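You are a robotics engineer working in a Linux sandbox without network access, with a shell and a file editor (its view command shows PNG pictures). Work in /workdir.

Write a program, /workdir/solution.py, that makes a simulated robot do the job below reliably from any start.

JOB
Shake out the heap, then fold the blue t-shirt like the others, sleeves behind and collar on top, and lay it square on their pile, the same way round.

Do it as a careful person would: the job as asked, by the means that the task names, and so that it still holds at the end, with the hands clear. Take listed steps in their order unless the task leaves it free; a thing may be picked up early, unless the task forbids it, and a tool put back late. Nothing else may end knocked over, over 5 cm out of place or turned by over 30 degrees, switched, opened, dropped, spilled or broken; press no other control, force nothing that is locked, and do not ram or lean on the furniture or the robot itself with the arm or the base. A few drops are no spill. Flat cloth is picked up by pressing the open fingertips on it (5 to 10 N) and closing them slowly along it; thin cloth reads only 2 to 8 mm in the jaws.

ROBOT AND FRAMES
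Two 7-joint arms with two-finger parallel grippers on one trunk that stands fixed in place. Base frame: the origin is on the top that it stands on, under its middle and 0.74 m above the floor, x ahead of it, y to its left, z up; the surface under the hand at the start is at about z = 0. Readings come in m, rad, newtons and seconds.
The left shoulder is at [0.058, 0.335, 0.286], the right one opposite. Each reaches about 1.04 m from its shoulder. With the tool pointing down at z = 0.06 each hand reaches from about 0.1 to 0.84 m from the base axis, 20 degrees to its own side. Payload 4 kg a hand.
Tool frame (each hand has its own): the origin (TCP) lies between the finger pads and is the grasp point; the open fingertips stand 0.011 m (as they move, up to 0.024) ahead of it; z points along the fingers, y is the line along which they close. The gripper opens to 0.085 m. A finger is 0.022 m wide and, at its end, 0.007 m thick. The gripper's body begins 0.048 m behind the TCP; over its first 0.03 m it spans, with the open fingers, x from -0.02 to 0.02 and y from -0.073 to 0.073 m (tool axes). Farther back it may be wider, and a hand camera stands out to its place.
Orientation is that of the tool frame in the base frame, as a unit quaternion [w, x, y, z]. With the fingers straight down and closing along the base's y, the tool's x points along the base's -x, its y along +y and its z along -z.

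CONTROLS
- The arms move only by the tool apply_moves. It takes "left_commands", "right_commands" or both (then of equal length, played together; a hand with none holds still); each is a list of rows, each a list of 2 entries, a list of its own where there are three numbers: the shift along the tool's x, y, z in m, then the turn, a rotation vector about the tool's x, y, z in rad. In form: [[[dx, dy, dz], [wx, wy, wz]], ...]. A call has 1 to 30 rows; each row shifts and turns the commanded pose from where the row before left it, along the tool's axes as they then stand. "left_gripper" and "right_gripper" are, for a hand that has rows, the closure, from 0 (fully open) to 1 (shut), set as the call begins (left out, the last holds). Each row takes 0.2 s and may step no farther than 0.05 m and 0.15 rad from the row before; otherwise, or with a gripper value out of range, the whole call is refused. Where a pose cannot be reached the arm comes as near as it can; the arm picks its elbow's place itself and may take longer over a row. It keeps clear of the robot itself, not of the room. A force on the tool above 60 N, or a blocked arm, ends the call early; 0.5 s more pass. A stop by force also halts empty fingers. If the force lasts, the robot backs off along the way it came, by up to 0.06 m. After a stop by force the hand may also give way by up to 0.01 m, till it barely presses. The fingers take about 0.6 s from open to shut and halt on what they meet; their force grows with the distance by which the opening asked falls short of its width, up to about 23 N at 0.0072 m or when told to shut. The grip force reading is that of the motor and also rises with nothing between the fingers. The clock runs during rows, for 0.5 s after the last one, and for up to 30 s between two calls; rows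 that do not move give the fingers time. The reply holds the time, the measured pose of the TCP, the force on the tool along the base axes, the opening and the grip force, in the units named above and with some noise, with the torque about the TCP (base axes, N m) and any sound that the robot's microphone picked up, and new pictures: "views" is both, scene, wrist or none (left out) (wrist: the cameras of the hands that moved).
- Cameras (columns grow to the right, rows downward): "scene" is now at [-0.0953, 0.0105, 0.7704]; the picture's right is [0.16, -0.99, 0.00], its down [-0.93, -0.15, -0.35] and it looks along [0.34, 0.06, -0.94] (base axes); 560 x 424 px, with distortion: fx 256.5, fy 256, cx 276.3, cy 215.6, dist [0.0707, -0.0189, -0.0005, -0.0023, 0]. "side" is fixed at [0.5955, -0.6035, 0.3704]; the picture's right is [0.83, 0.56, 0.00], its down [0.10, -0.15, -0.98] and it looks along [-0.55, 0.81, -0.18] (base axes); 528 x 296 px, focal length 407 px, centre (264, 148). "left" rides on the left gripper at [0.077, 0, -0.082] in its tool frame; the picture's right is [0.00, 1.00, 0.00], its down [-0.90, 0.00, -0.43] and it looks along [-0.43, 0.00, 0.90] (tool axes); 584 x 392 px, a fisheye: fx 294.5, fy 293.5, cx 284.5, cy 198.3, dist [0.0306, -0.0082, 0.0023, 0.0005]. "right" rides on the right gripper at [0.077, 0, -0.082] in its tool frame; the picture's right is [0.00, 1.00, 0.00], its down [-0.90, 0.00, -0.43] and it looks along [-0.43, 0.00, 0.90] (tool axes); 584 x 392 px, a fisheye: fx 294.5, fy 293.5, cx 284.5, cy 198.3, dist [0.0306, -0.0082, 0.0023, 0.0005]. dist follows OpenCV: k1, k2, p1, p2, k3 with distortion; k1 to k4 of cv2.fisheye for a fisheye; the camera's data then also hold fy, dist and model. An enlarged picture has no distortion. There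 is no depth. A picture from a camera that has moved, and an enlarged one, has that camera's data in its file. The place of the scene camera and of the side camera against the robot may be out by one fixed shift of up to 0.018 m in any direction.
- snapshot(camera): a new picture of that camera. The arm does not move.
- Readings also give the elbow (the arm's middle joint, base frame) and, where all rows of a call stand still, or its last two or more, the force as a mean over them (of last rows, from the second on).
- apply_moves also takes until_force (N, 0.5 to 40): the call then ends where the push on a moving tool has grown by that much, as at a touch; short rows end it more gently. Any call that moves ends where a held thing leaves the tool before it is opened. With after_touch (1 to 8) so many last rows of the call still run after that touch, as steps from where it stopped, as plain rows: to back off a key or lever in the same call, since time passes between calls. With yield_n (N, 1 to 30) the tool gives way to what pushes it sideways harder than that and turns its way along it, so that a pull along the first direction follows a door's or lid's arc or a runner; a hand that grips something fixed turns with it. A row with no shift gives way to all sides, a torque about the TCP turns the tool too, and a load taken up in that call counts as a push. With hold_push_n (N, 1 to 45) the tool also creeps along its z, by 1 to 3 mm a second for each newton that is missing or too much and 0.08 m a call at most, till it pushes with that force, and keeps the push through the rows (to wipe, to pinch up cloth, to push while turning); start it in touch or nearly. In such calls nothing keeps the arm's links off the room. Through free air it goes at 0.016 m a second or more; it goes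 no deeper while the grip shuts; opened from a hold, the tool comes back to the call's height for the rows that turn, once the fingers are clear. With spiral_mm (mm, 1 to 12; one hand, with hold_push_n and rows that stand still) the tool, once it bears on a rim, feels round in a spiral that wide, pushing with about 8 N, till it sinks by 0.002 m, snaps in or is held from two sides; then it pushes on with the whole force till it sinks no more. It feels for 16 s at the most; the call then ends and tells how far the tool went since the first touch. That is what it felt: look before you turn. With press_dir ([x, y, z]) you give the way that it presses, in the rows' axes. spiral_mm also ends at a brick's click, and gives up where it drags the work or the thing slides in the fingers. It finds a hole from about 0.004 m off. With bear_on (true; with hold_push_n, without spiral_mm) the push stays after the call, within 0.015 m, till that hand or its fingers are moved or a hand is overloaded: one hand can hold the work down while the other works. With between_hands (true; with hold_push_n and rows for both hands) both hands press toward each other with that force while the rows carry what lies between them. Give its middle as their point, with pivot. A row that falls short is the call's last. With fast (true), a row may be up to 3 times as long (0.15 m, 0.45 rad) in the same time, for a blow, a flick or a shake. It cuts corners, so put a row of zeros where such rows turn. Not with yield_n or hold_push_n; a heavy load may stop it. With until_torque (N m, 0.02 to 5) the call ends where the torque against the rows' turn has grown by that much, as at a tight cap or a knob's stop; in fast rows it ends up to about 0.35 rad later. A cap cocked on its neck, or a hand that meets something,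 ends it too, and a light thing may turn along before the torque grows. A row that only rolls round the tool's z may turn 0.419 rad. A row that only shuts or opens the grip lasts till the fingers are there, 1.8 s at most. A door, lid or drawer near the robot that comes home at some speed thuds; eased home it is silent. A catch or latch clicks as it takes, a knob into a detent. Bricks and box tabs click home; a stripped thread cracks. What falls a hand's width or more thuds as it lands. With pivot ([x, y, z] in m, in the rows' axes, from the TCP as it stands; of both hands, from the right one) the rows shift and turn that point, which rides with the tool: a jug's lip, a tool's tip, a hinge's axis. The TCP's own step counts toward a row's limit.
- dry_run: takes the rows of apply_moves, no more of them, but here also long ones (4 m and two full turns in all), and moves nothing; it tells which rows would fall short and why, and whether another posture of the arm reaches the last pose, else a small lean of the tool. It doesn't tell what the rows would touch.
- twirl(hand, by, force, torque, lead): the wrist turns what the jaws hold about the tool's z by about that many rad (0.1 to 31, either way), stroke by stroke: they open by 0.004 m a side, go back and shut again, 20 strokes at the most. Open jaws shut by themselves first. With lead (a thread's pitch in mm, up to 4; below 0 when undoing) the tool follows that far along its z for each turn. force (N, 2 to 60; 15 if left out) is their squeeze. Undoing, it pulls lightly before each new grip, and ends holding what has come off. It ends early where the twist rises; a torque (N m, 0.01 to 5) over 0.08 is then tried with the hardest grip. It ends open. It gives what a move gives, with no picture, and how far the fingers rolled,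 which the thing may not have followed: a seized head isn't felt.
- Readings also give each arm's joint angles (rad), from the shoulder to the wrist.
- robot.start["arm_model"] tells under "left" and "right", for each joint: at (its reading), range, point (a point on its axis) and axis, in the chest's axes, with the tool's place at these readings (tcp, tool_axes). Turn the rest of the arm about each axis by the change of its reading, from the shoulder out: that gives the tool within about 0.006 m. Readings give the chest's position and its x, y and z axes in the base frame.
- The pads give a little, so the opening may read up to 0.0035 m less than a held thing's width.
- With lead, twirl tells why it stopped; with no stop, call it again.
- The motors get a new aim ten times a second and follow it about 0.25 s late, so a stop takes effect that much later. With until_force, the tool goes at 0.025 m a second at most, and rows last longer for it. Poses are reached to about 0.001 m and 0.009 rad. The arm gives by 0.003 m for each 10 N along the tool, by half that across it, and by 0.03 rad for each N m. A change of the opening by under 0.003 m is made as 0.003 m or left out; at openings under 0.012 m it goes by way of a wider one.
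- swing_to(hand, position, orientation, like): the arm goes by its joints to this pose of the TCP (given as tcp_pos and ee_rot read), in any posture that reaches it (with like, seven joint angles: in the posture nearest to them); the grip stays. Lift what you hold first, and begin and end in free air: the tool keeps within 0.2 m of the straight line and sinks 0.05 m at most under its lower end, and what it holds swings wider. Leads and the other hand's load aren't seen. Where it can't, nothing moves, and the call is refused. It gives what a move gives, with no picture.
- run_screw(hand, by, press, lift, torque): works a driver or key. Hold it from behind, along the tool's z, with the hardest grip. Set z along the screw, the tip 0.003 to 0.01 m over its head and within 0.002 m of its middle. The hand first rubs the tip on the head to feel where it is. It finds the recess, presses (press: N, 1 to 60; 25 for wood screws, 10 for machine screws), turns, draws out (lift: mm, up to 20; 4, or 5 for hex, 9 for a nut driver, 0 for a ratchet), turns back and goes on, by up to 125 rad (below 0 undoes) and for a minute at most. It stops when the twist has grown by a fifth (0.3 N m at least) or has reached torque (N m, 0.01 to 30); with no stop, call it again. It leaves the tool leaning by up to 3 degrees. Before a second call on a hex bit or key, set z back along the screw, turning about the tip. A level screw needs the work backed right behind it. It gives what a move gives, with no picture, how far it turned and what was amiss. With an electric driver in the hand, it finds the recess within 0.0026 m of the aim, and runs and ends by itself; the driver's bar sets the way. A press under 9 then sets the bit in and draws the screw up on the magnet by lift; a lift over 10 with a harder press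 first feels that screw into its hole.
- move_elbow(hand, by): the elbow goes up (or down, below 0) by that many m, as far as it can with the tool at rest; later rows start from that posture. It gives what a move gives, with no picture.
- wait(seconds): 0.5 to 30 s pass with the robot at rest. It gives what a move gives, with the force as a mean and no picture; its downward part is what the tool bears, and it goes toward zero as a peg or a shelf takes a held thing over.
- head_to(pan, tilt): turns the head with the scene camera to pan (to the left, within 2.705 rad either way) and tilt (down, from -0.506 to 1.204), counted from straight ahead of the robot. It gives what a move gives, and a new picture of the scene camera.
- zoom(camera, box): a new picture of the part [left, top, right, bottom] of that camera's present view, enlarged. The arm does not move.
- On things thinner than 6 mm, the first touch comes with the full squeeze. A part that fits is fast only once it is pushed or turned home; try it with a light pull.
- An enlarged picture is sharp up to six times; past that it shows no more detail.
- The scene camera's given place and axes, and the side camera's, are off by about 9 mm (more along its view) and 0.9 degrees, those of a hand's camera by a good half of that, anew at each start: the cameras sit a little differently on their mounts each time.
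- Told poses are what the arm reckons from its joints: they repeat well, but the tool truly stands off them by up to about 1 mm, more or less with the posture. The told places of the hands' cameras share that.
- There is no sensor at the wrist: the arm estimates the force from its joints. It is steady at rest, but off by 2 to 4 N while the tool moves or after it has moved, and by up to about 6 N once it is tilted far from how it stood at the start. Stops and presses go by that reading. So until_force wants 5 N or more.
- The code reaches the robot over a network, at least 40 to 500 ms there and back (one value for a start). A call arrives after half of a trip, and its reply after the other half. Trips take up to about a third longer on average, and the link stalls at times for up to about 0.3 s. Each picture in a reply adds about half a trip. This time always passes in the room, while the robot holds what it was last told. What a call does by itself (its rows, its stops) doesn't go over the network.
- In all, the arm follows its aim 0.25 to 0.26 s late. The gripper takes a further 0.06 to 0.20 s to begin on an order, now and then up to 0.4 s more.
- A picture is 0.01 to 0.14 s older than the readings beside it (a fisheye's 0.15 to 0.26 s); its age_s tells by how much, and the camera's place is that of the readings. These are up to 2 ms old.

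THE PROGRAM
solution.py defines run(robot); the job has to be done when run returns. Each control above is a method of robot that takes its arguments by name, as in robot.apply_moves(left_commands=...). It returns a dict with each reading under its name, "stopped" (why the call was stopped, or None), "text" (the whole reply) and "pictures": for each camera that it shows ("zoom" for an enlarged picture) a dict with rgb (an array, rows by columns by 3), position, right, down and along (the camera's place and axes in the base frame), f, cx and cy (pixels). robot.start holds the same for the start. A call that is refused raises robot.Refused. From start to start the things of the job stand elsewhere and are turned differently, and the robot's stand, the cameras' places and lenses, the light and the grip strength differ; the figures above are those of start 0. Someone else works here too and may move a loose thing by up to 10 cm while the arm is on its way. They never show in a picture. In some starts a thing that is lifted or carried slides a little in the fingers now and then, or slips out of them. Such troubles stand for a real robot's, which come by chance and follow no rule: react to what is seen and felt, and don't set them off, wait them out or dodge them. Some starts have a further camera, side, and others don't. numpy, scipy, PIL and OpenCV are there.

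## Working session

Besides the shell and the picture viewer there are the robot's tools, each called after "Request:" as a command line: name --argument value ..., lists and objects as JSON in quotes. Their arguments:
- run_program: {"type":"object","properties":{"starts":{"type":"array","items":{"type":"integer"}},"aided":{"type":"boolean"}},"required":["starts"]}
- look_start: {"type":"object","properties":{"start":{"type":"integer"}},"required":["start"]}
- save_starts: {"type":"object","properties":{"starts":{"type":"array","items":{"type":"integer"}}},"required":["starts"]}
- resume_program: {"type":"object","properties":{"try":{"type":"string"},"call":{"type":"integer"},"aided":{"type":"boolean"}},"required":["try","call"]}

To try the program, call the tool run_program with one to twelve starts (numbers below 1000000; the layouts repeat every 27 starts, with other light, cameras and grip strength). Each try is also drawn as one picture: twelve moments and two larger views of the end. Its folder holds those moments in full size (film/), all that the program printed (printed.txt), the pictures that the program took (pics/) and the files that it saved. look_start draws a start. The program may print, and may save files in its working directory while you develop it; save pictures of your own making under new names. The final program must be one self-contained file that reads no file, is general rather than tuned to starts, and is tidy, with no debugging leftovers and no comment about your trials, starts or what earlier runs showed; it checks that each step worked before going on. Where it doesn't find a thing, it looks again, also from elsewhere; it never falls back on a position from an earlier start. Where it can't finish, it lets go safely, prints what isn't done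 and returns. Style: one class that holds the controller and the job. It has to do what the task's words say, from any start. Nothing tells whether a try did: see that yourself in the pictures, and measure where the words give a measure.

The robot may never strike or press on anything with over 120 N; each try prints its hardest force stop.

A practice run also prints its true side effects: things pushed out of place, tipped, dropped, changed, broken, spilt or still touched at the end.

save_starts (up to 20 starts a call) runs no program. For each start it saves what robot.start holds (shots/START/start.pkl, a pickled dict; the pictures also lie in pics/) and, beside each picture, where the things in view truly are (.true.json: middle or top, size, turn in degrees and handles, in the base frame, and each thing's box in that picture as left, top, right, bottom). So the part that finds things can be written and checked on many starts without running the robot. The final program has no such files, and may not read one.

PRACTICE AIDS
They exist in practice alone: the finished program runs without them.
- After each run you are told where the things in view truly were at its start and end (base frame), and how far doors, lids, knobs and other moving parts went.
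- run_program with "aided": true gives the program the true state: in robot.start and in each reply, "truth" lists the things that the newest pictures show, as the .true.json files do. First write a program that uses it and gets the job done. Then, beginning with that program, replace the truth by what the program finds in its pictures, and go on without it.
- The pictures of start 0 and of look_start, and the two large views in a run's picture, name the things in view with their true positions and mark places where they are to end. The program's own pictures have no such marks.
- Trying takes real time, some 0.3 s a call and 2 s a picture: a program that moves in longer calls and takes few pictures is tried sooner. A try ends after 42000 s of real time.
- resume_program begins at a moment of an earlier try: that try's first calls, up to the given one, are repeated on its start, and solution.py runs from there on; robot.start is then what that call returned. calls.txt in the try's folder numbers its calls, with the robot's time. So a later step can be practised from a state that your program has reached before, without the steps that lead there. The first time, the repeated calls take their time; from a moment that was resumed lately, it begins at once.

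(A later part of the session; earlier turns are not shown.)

View /workdir/pics/t.png

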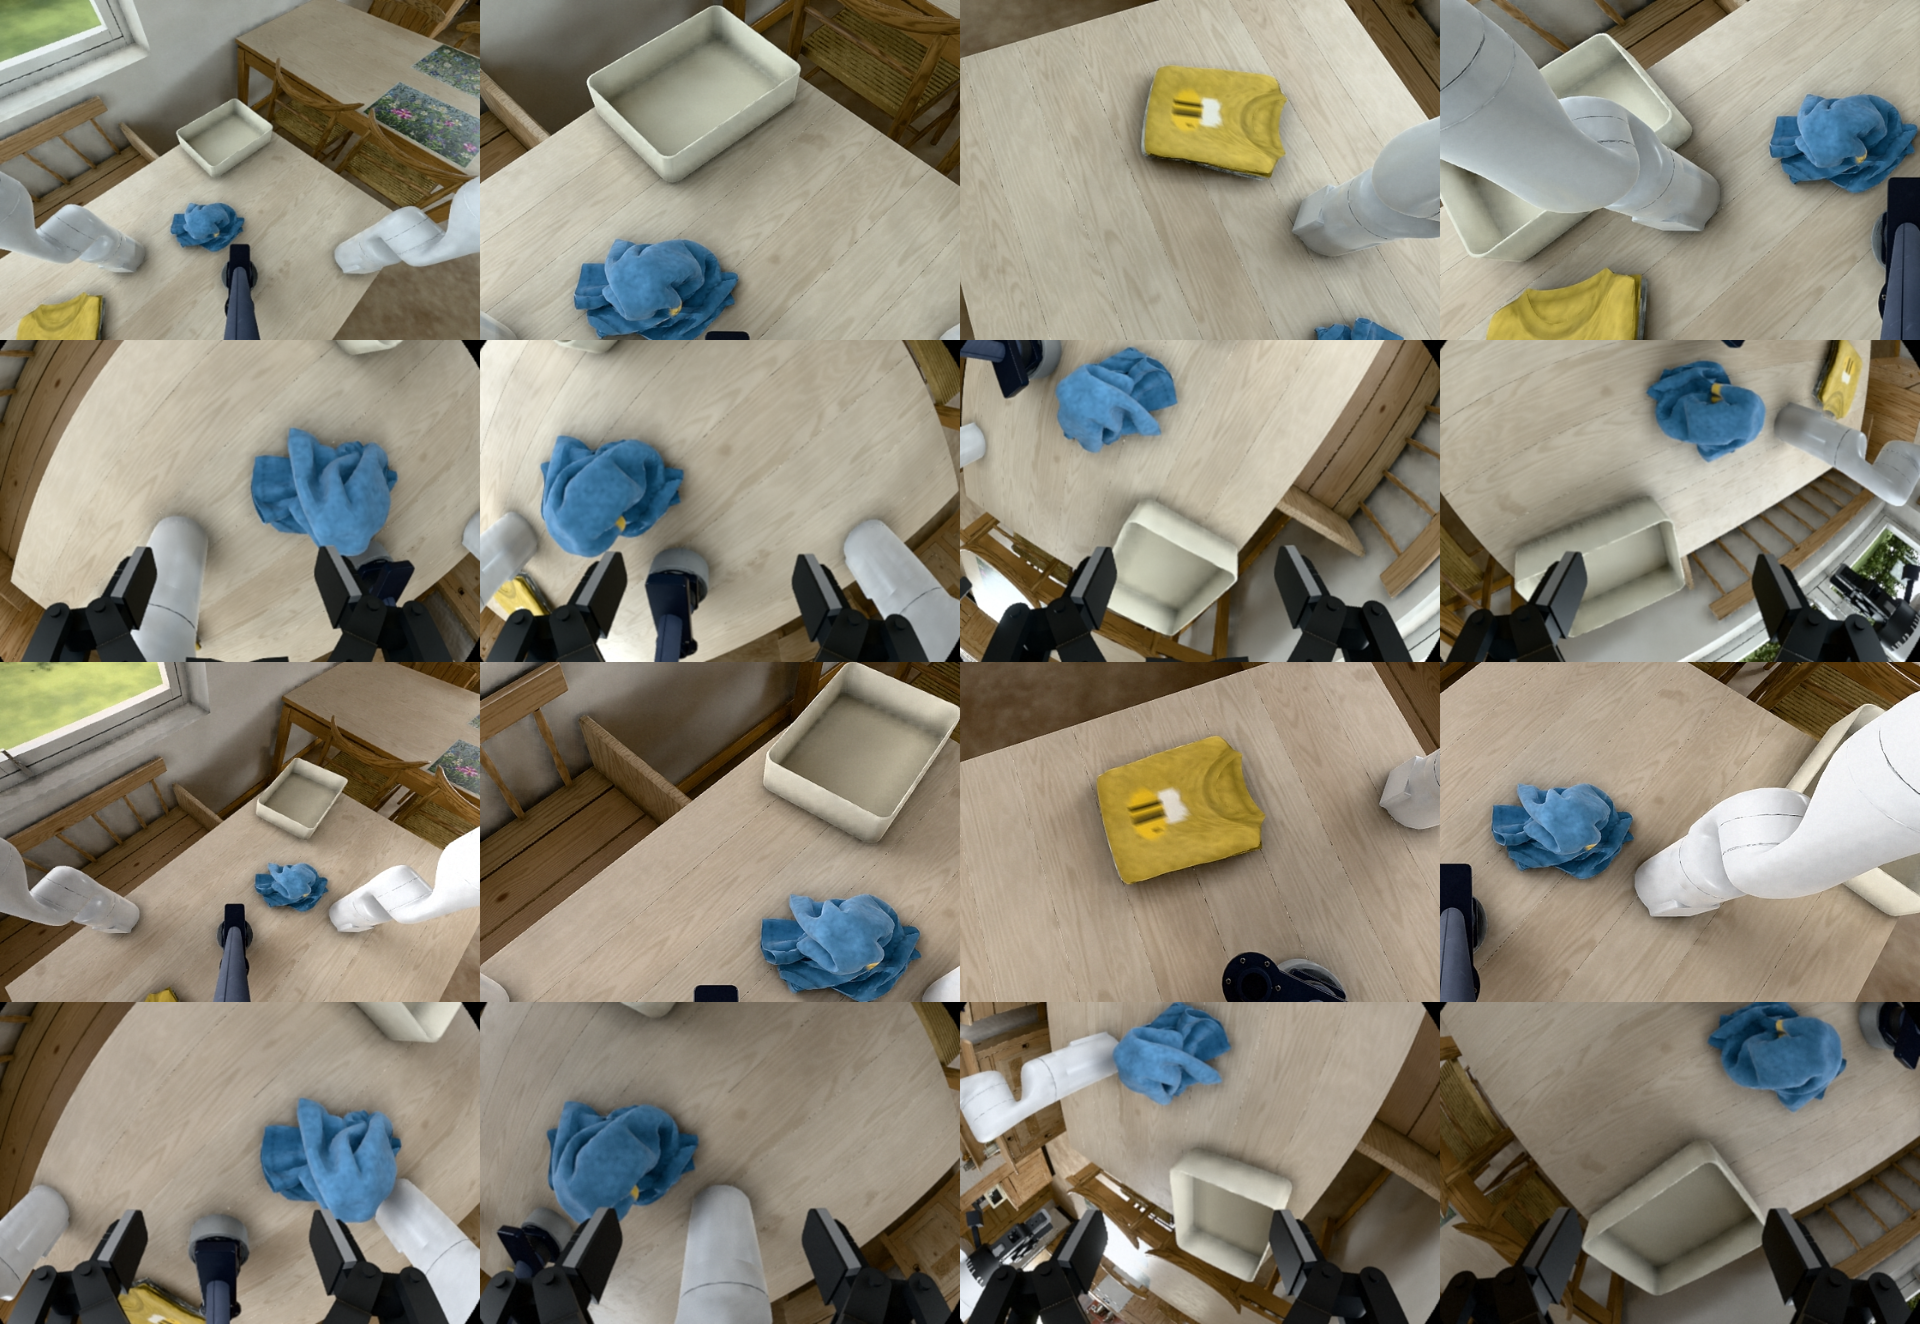

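```bash
cd /workdir/dev; ls -la . src; cat build.sh; cat src/a_head.py src/b_motion.py
```

```text
.:
total 112
drwxr-xr-x 3 agent agent 4096 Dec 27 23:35 .
drwxr-xr-x 7 agent agent 4096 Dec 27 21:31 ..
-rwxr-xr-x 1 agent agent  126 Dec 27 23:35 build.sh
-rw-r--r-- 1 agent agent 2538 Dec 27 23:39 dbg.py
-rw-r--r-- 1 agent agent  747 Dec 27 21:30 e1.py
-rw-r--r-- 1 agent agent  221 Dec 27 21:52 e2.py
-rw-r--r-- 1 agent agent 5376 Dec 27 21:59 e3.py
-rw-r--r-- 1 agent agent 1179 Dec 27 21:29 geo.py
-rw-r--r-- 1 agent agent 1640 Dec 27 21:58 kin.py
-rw-r--r-- 1 agent agent  747 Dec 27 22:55 layouts.py
-rw-r--r-- 1 agent agent 1905 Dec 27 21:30 lib0.py
-rw-r--r-- 1 agent agent 3580 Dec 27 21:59 lib1.py
-rw-r--r-- 1 agent agent 1568 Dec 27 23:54 load.py
-rw-r--r-- 1 agent agent 2446 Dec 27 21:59 mock0.py
-rw-r--r-- 1 agent agent  892 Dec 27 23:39 mock1.py
-rw-r--r-- 1 agent agent   19 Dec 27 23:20 piles.py
drwxr-xr-x 2 agent agent 4096 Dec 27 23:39 src
-rw-r--r-- 1 agent agent 1463 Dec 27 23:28 t_pile.py
-rw-r--r-- 1 agent agent 1619 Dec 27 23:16 t_plan.py
-rw-r--r-- 1 agent agent 1709 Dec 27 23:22 t_room.py
-rw-r--r-- 1 agent agent  817 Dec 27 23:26 t_see.py
-rw-r--r-- 1 agent agent  295 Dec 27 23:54 t_v.py
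-rw-r--r-- 1 agent agent  943 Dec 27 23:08 v1.py
-rw-r--r-- 1 agent agent  756 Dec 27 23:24 v2.py
-rw-r--r-- 1 agent agent  460 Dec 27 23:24 v3.py
-rw-r--r-- 1 agent agent 5047 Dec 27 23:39 x1.py

src:
total 52
drwxr-xr-x 2 agent agent  4096 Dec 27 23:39 .
drwxr-xr-x 3 agent agent  4096 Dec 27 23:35 ..
-rw-r--r-- 1 agent agent  4332 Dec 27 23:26 a_head.py
-rw-r--r-- 1 agent agent 11587 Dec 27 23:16 b_motion.py
-rw-r--r-- 1 agent agent 14120 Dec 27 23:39 c_see.py
-rw-r--r-- 1 agent agent  4049 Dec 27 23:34 d_room.py
-rw-r--r-- 1 agent agent  3076 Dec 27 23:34 e_cloth.py
#!/bin/bash
cd /workdir/dev; cat src/[a-f]_*.py > /workdir/solution.py
for n in "$@"; do cat $n >> /workdir/solution.py; done
"""Shakes out a heaped blue t-shirt, folds it like those on the pile and lays it on top of them."""
import itertools
from types import SimpleNamespace

import cv2
import numpy as np
from scipy.optimize import least_squares, minimize
from scipy.spatial.transform import Rotation

HANDS = ("left", "right")
SIDE = {"left": 1, "right": -1}

# The robot: link lengths, and balls (x, y, z, radius) that stand for its shape.
UPPER_ARM, FOREARM, WRIST_TO_TCP, TCP_TO_TIP, FULL_GAP = 0.4208, 0.3143, 0.3095, 0.024, 0.085
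HAND_BALLS = np.array([
    [0, 0.015, 0.008, 0.014], [0, -0.015, 0.008, 0.014], [0, 0.024, -0.03, 0.018], [0, -0.024, -0.03, 0.018],
    [0, 0.036, -0.068, 0.026], [0, -0.036, -0.068, 0.026], [0, 0, -0.115, 0.042], [0.077, 0, -0.092, 0.03],
    [0.055, 0, -0.16, 0.04], [0, 0, -0.18, 0.046], [0, 0, -0.245, 0.046], [0, 0, -0.31, 0.055]])
MAST_BALLS = np.array(
    [[0, 0, 0.02, 0.05], [0, 0, 0.07, 0.045], [0.055, 0, 0.095, 0.035], [-0.055, 0, 0.095, 0.035], [-0.09, 0, 0.8, 0.09]]
    + [[-0.17 * (z - 0.1), 0, z, 0.04] for z in np.arange(0.15, 0.73, 0.07)])
PARK = {hand: np.array([0.17, 0.58 * SIDE[hand]]) for hand in HANDS}
PARK_HEIGHT = 0.28

# How far (rad) a waypoint lets the tool stray: in yaw, in lean, and from level fingertips.
FREE, CARRY, PLACE, PINCH, FIXED = (
    (1.0, 0.6, 9), (0.3, 0.45, 9), (0.12, 0.25, 9), (0.12, 0.35, 0.01), (0.004, 0.004, 9))

# The things. A t-shirt's outline is given as (along, across), from the middle of its hem.
BASIN_HALF, BASIN_HEIGHT = np.array([0.1475, 0.1125]), 0.085
PILE_HEIGHT = 0.035
HALF_OUTLINE = np.array([[0, 0.152], [0.23, 0.155], [0.30, 0.23], [0.38, 0.15], [0.42, 0.062]])
OUTLINE = np.vstack([HALF_OUTLINE, HALF_OUTLINE[::-1] * [1, -1]])
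SHIRT_LENGTH, HEM_WIDTH = OUTLINE[:, 0].max(), 2 * OUTLINE[0, 1]


class Unfinished(Exception):
    """The job cannot be carried on."""


def unit(angle):
    return np.stack([np.cos(angle), np.sin(angle)], -1)


def bearing(vector):
    return np.arctan2(vector[..., 1], vector[..., 0])


def length(vector):
    return np.linalg.norm(vector, axis=-1)


def wrap(angle):
    return (angle + np.pi) % (2 * np.pi) - np.pi


def turned(points, angle):
    """Plane points turned about the origin."""
    x, y = np.moveaxis(np.asarray(points, float), -1, 0)
    return np.stack([x * np.cos(angle) - y * np.sin(angle), x * np.sin(angle) + y * np.cos(angle)], -1)


def lifted(places, height):
    return np.concatenate([places, np.full_like(places[..., :1], height)], -1)


def box(centre, angle, half, height=0.0):
    return SimpleNamespace(centre=np.array(centre, float), angle=angle, half=np.array(half, float), height=height)


def box_distance(shape, points):
    """Distance of plane points from a rectangle, negative inside it."""
    over = np.abs(turned(points - shape.centre, -shape.angle)) - shape.half
    return length(np.maximum(over, 0)) + np.minimum(over.max(-1), 0)


def box_corners(shape):
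    return shape.centre + turned(shape.half * [[1, 1], [-1, 1], [-1, -1], [1, -1]], shape.angle)


def along_edges(polygon, count):
    """So many evenly spaced points round a polygon."""
    ring = np.vstack([polygon, polygon[:1]])
    run = np.r_[0, np.cumsum(length(np.diff(ring, axis=0)))]
    at = np.linspace(0, run[-1], count, endpoint=False)
    return np.stack([np.interp(at, run, ring[:, 0]), np.interp(at, run, ring[:, 1])], -1)


def waypoint(place, height, yaw, freedom, lean=(0, 0)):
    """A place for the fingertips. The jaws close across the yaw; the wrist would like to lean that way."""
    return np.r_[place, height, yaw, lean, freedom]


class ShirtFolder:
    def __init__(self, robot):
        self.robot, self.state = robot, robot.start
        self.shoulder, self.spin = {}, {}
        for hand in HANDS:
            model = robot.start["arm_model"][hand]
            points = np.array(model["point"]) + robot.start["chest position"]
            self.shoulder[hand] = np.r_[points[0, :2], points[1, 2]]
            self.spin[hand] = np.sign(model["axis"][0][2])
        columns = [[*self.shoulder[hand][:2], z, 0.05 + 0.04 * z] for hand in HANDS for z in np.linspace(0.04, 0.29, 5)]
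        self.body = np.vstack([MAST_BALLS, columns])
        self.mount = {camera: np.zeros(9) for camera in ("scene",) + HANDS}
        self.table = self.basin = self.basin_home = self.pile = None

    # ---- Planning: the fingertips' way is given, the tool's yaw and lean along it are chosen ----

    def posture(self, hand, route, tilt):
        """The arm, elbow up, at each waypoint; tilt holds the extra yaw and the lean there."""
        yaw, lean = route[:, 3] + tilt[..., 0], tilt[..., 1:]
        ahead, sideways = np.moveaxis(turned(lean, -yaw), -1, 0)
        up = np.stack([np.sin(ahead) * np.cos(sideways), np.sin(sideways), np.cos(ahead) * np.cos(sideways)], -1)
        jaws = np.stack([-np.sin(ahead) * np.sin(sideways), np.cos(sideways), -np.cos(ahead) * np.sin(sideways)], -1)
        up[..., :2], jaws[..., :2] = turned(up[..., :2], yaw), turned(jaws[..., :2], yaw)
        axes = np.stack([np.cross(up, jaws), jaws, -up], -1)
        tcp = route[:, :3] + TCP_TO_TIP * up
        shoulder, wrist = self.shoulder[hand], tcp + WRIST_TO_TCP * up
        arm = wrist - shoulder
        usual = np.unwrap(bearing(route[:, :2] - shoulder[:2]))
        azimuth = usual + wrap(bearing(arm) - usual)
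        radius, span = length(arm[..., :2]), length(arm)
        chord = np.clip(span, 0.15, UPPER_ARM + FOREARM - 0.002)
        pitch = np.arctan2(radius, arm[..., 2]) - np.arccos(
            (UPPER_ARM ** 2 + chord ** 2 - FOREARM ** 2) / (2 * UPPER_ARM * chord))
        bend = np.arccos((chord ** 2 - UPPER_ARM ** 2 - FOREARM ** 2) / (2 * UPPER_ARM * FOREARM))
        out = np.stack([np.cos(azimuth), np.sin(azimuth), 0 * azimuth], -1)
        elbow = shoulder + UPPER_ARM * (np.sin(pitch)[..., None] * out + np.cos(pitch)[..., None] * [0, 0, 1])
        flex = np.pi + np.arctan2((up * out).sum(-1), up[..., 2]) - pitch - bend
        hinge = np.cross(up, wrist - elbow) / FOREARM + 0.3 * np.cross([0, 0, 1], out)
        roll = np.arctan2((np.cross(jaws, hinge) * up).sum(-1), -(hinge * jaws).sum(-1))
        roll = yaw - azimuth - np.pi + wrap(roll - yaw + azimuth + np.pi)
        balls = np.concatenate(
            [tcp[..., None, :] + np.einsum("...ij,kj->...ki", axes, HAND_BALLS[:, :3]),
             wrist[..., None, :] + np.linspace(0.25, 1, 4)[:, None] * (elbow - wrist)[..., None, :],
             elbow[..., None, :] + np.linspace(0.2, 0.8, 4)[:, None] * (shoulder - elbow)[..., None, :]], -2)
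        spin = self.spin[hand]
        joints = np.stack([spin * azimuth, pitch, 0 * pitch, bend, 0 * pitch, flex, spin * roll], -1)
        return SimpleNamespace(tcp=tcp, axes=axes, joints=joints, balls=balls, radius=radius, span=span, sideways=sideways)

    def strain(self, routes, tilt, things):
        """What speaks against a choice of tilts, as residuals for each waypoint."""
        radii = np.r_[HAND_BALLS[:, 3], np.full(8, 0.055)]

        def overlap(balls, sizes, others, other_sizes):
            gaps = length(balls[..., :, None, :] - others[..., None, :, :]) - other_sizes
            return np.maximum(0.014 + sizes - gaps.min(-1), 0) / 0.004

        terms, arms = [], []
        for index, hand in enumerate(HANDS):
            route, own = routes[hand], tilt[..., 3 * index:3 * index + 3]
            arm = self.posture(hand, route, own)
            azimuth, _, _, _, _, flex, roll = np.moveaxis(arm.joints, -1, 0)
            excess = np.stack([
                (arm.span - 0.705) / 0.004, (0.262 - arm.span) / 0.004, (0.15 - arm.radius) / 0.01,
                (np.abs(azimuth) - 2.97) / 0.02, (np.abs(roll) - 2.85) / 0.04, (np.abs(roll) - 2.0) / 1.5,
                (0.2 - flex) / 0.2, (flex - 1.9) / 0.03, (length(own[..., 1:]) - 0.8) / 0.05], -1)
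            terms += [own[..., :1] / route[:, 6:7], (own[..., 1:] - route[:, 4:6]) / route[:, 7:8],
                      arm.sideways[..., None] / route[:, 8:9], np.maximum(excess, 0),
                      overlap(arm.balls[..., :16, :], radii[:16], self.body[:, :3], self.body[:, 3]),
                      overlap(arm.balls[..., :10, :], radii[:10], arm.balls[..., 16:, :], radii[16:])]
            palm = arm.balls[..., 4:12, :]
            terms.append(np.maximum(0.008 + radii[4:12] - palm[..., 2], 0) / 0.004)
            for thing in things:
                gaps = np.maximum(box_distance(thing, palm[..., :2]), palm[..., 2] - thing.height)
                terms.append(np.maximum(0.008 + radii[4:12] - gaps, 0) / 0.004)
            arms.append(arm.balls)
        return np.concatenate(terms + [overlap(arms[0], radii, arms[1], radii)], -1)

    def plan(self, routes, things):
        """Chooses the tilts for the given hands' routes, the other hand parked, by damped Gauss-Newton steps."""
        hands = tuple(routes)
        keys = [0]
        for step in np.abs(np.diff(np.array(list(routes.values())), axis=1)).max(0):
            keys.append(keys[-1] + int(max(length(step[:3]) / 0.13, step[3] / 0.7)) + 1)
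        count, dense = keys[-1] + 1, {}
        for hand in HANDS:
            route = np.array(routes.get(hand, [self.parked(hand)] * len(keys)))
            dense[hand] = np.stack([np.interp(np.arange(count), keys, column) for column in route.T], -1)
        tilt = np.hstack([np.c_[np.zeros(count), dense[hand][:, 4:6]] for hand in HANDS])
        jerk = np.kron(np.diff(np.eye(count), axis=0), np.eye(6)) / 0.3
        nudges = np.vstack([np.zeros(6), 1e-4 * np.eye(6)])[:, None]

        def judge(candidate):
            terms = self.strain(dense, candidate + nudges, things)
            return (terms[0] ** 2).sum() + ((jerk @ candidate.ravel()) ** 2).sum(), terms

        (cost, terms), damping = judge(tilt), 30.0
        for _ in range(30):
            slopes = (terms[1:] - terms[0]) / 1e-4
            normal = jerk.T @ jerk + damping * np.eye(6 * count)
            normal.reshape(count, 6, count, 6)[np.arange(count), :, np.arange(count)] += np.einsum(
                "inm,jnm->nij", slopes, slopes)
            gradient = np.einsum("inm,nm->ni", slopes, terms[0]).ravel() + jerk.T @ jerk @ tilt.ravel()
            step = np.clip(np.linalg.solve(normal, -gradient), -0.25, 0.25).reshape(count, 6)
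            new_cost, new_terms = judge(tilt + step)
            if new_cost >= cost:
                damping *= 6
                continue
            settled = new_cost > 0.997 * cost
            tilt, cost, terms, damping = tilt + step, new_cost, new_terms, damping / 3
            if settled:
                break
        parts = {hand: tilt[:, 3 * index:3 * index + 3] for index, hand in enumerate(HANDS)}
        return SimpleNamespace(
            cost=cost, hands=hands, keys=keys, arms={hand: self.posture(hand, dense[hand], parts[hand]) for hand in hands},
            yaw={hand: (dense[hand][:, 3] + parts[hand][:, 0])[keys] for hand in hands})

    def azimuth(self, hand, place):
        return bearing(np.asarray(place)[..., :2] - self.shoulder[hand][:2])

    def parked(self, hand, near=None):
        """The waypoint off to the side, with the wrist rolled as it is at the waypoint near."""
        roll = 0 if near is None else np.clip(near[3] - self.azimuth(hand, near) - np.pi, -2.6, 2.6)
        return waypoint(PARK[hand], PARK_HEIGHT, self.azimuth(hand, PARK[hand]) + np.pi + roll, FREE)

    def here(self, hand):
        """The hand's present pose as a waypoint."""
        tcp, rotation = self.pose(hand)
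        _, jaws, down = rotation.as_matrix().T
        yaw = bearing(np.cross(down, jaws))
        usual = self.azimuth(hand, tcp) + np.pi + self.spin[hand] * np.sum(self.state[hand + "_joint angles"][4::2])
        local = turned(-down[:2], -yaw)
        lean = turned([np.arctan2(local[0], -down[2]), np.arcsin(local[1])], yaw)
        tip = tcp + TCP_TO_TIP * down
        return waypoint(tip[:2], tip[2], usual + wrap(yaw - usual), FIXED, lean)

    def plans(self, choices, things, back=True):
        """Plans from the parking places along each choice of routes, either way round the jaws, the easiest first."""
        found = []
        for routes in choices:
            variants = []
            for hand, route in routes.items():
                route = np.array(route)
                roll = route[:, 3] - np.unwrap(self.azimuth(hand, route)) - np.pi
                flips = [flip for flip in np.pi * np.arange(-6, 7) if np.abs(roll + flip).max() < 3.2]
                flips = flips or [-np.pi * np.round(roll.mean() / np.pi)]
                flipped = [route + flip * np.eye(9)[3] for flip in flips]
                variants.append([[self.parked(hand, r[0]), *r] + [self.parked(hand, r[-1])] * back for r in flipped])
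            found += [self.plan(dict(zip(routes, variant)), things) for variant in itertools.product(*variants)]
        return sorted(found, key=lambda plan: plan.cost)

    # ---- Moving ----

    def call(self, control, **arguments):
        reply = getattr(self.robot, control)(**arguments)
        if "left_tcp_pos" in reply:
            self.state = reply
        return reply

    def pose(self, hand):
        return np.array(self.state[hand + "_tcp_pos"]), Rotation.from_quat(np.roll(self.state[hand + "_ee_rot"], -1))

    def rows(self, poses, step):
        """Rows from where the hands stand through poses, a list of (TCP, rotation) for each hand."""
        rows = {hand: [] for hand in poses}
        last = {hand: self.pose(hand) for hand in poses}
        for goals in zip(*poses.values()):
            moves = {hand: (goal[0] - last[hand][0], (last[hand][1].inv() * goal[1]).as_rotvec())
                     for hand, goal in zip(poses, goals)}
            count = int(max(max(length(shift) / step, length(turn) / (3 * step)) for shift, turn in moves.values())) + 1
            for hand, goal in zip(poses, goals):
                shift, turn = moves[hand]
                frames = last[hand][1] * Rotation.from_rotvec(np.arange(count)[:, None] / count * turn)
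                rows[hand] += [[row.tolist(), (turn / count).tolist()] for row in frames.inv().apply(shift / count)]
                last[hand] = goal
        return rows

    def move(self, poses, step=0.049, gap=None, rest=0, **options):
        """Moves through poses after some rows of rest; gap sets the jaws as the move begins."""
        rows = self.rows(poses, step)
        rows = {hand: [[[0, 0, 0], [0, 0, 0]]] * rest + rows[hand] for hand in rows}
        if gap is not None:
            options.update({hand + "_gripper": 1 - gap / FULL_GAP for hand in rows})
        for first in range(0, len(next(iter(rows.values()))), 30):
            reply = self.call("apply_moves", **{hand + "_commands": rows[hand][first:first + 30] for hand in rows}, **options)
            if reply["stopped"]:
                break
        return reply

    def shifted(self, shifts):
        """Poses for moves of the hands, by lists of shifts from where they stand."""
        return {hand: [(self.pose(hand)[0] + shift, self.pose(hand)[1]) for shift in shifts[hand]] for hand in shifts}

    @staticmethod
    def stretch_of(plan, first, last):
        """A plan's poses after its waypoint first, up to its waypoint last."""
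        span = range(plan.keys[first] + 1, plan.keys[last] + 1)
        return {hand: [(arm.tcp[i], Rotation.from_matrix(arm.axes[i])) for i in span] for hand, arm in plan.arms.items()}

    def follow(self, plan, first, last, **options):
        return self.move(self.stretch_of(plan, first, last), **options)

    def swing(self, hand, arm, index=0):
        """Takes an arm by its joints to one of its planned postures."""
        orientation = np.roll(Rotation.from_matrix(arm.axes[index]).as_quat(), 1)
        return self.call("swing_to", hand=hand, position=arm.tcp[index].tolist(), orientation=orientation.tolist(),
                         like=arm.joints[index].tolist())
```

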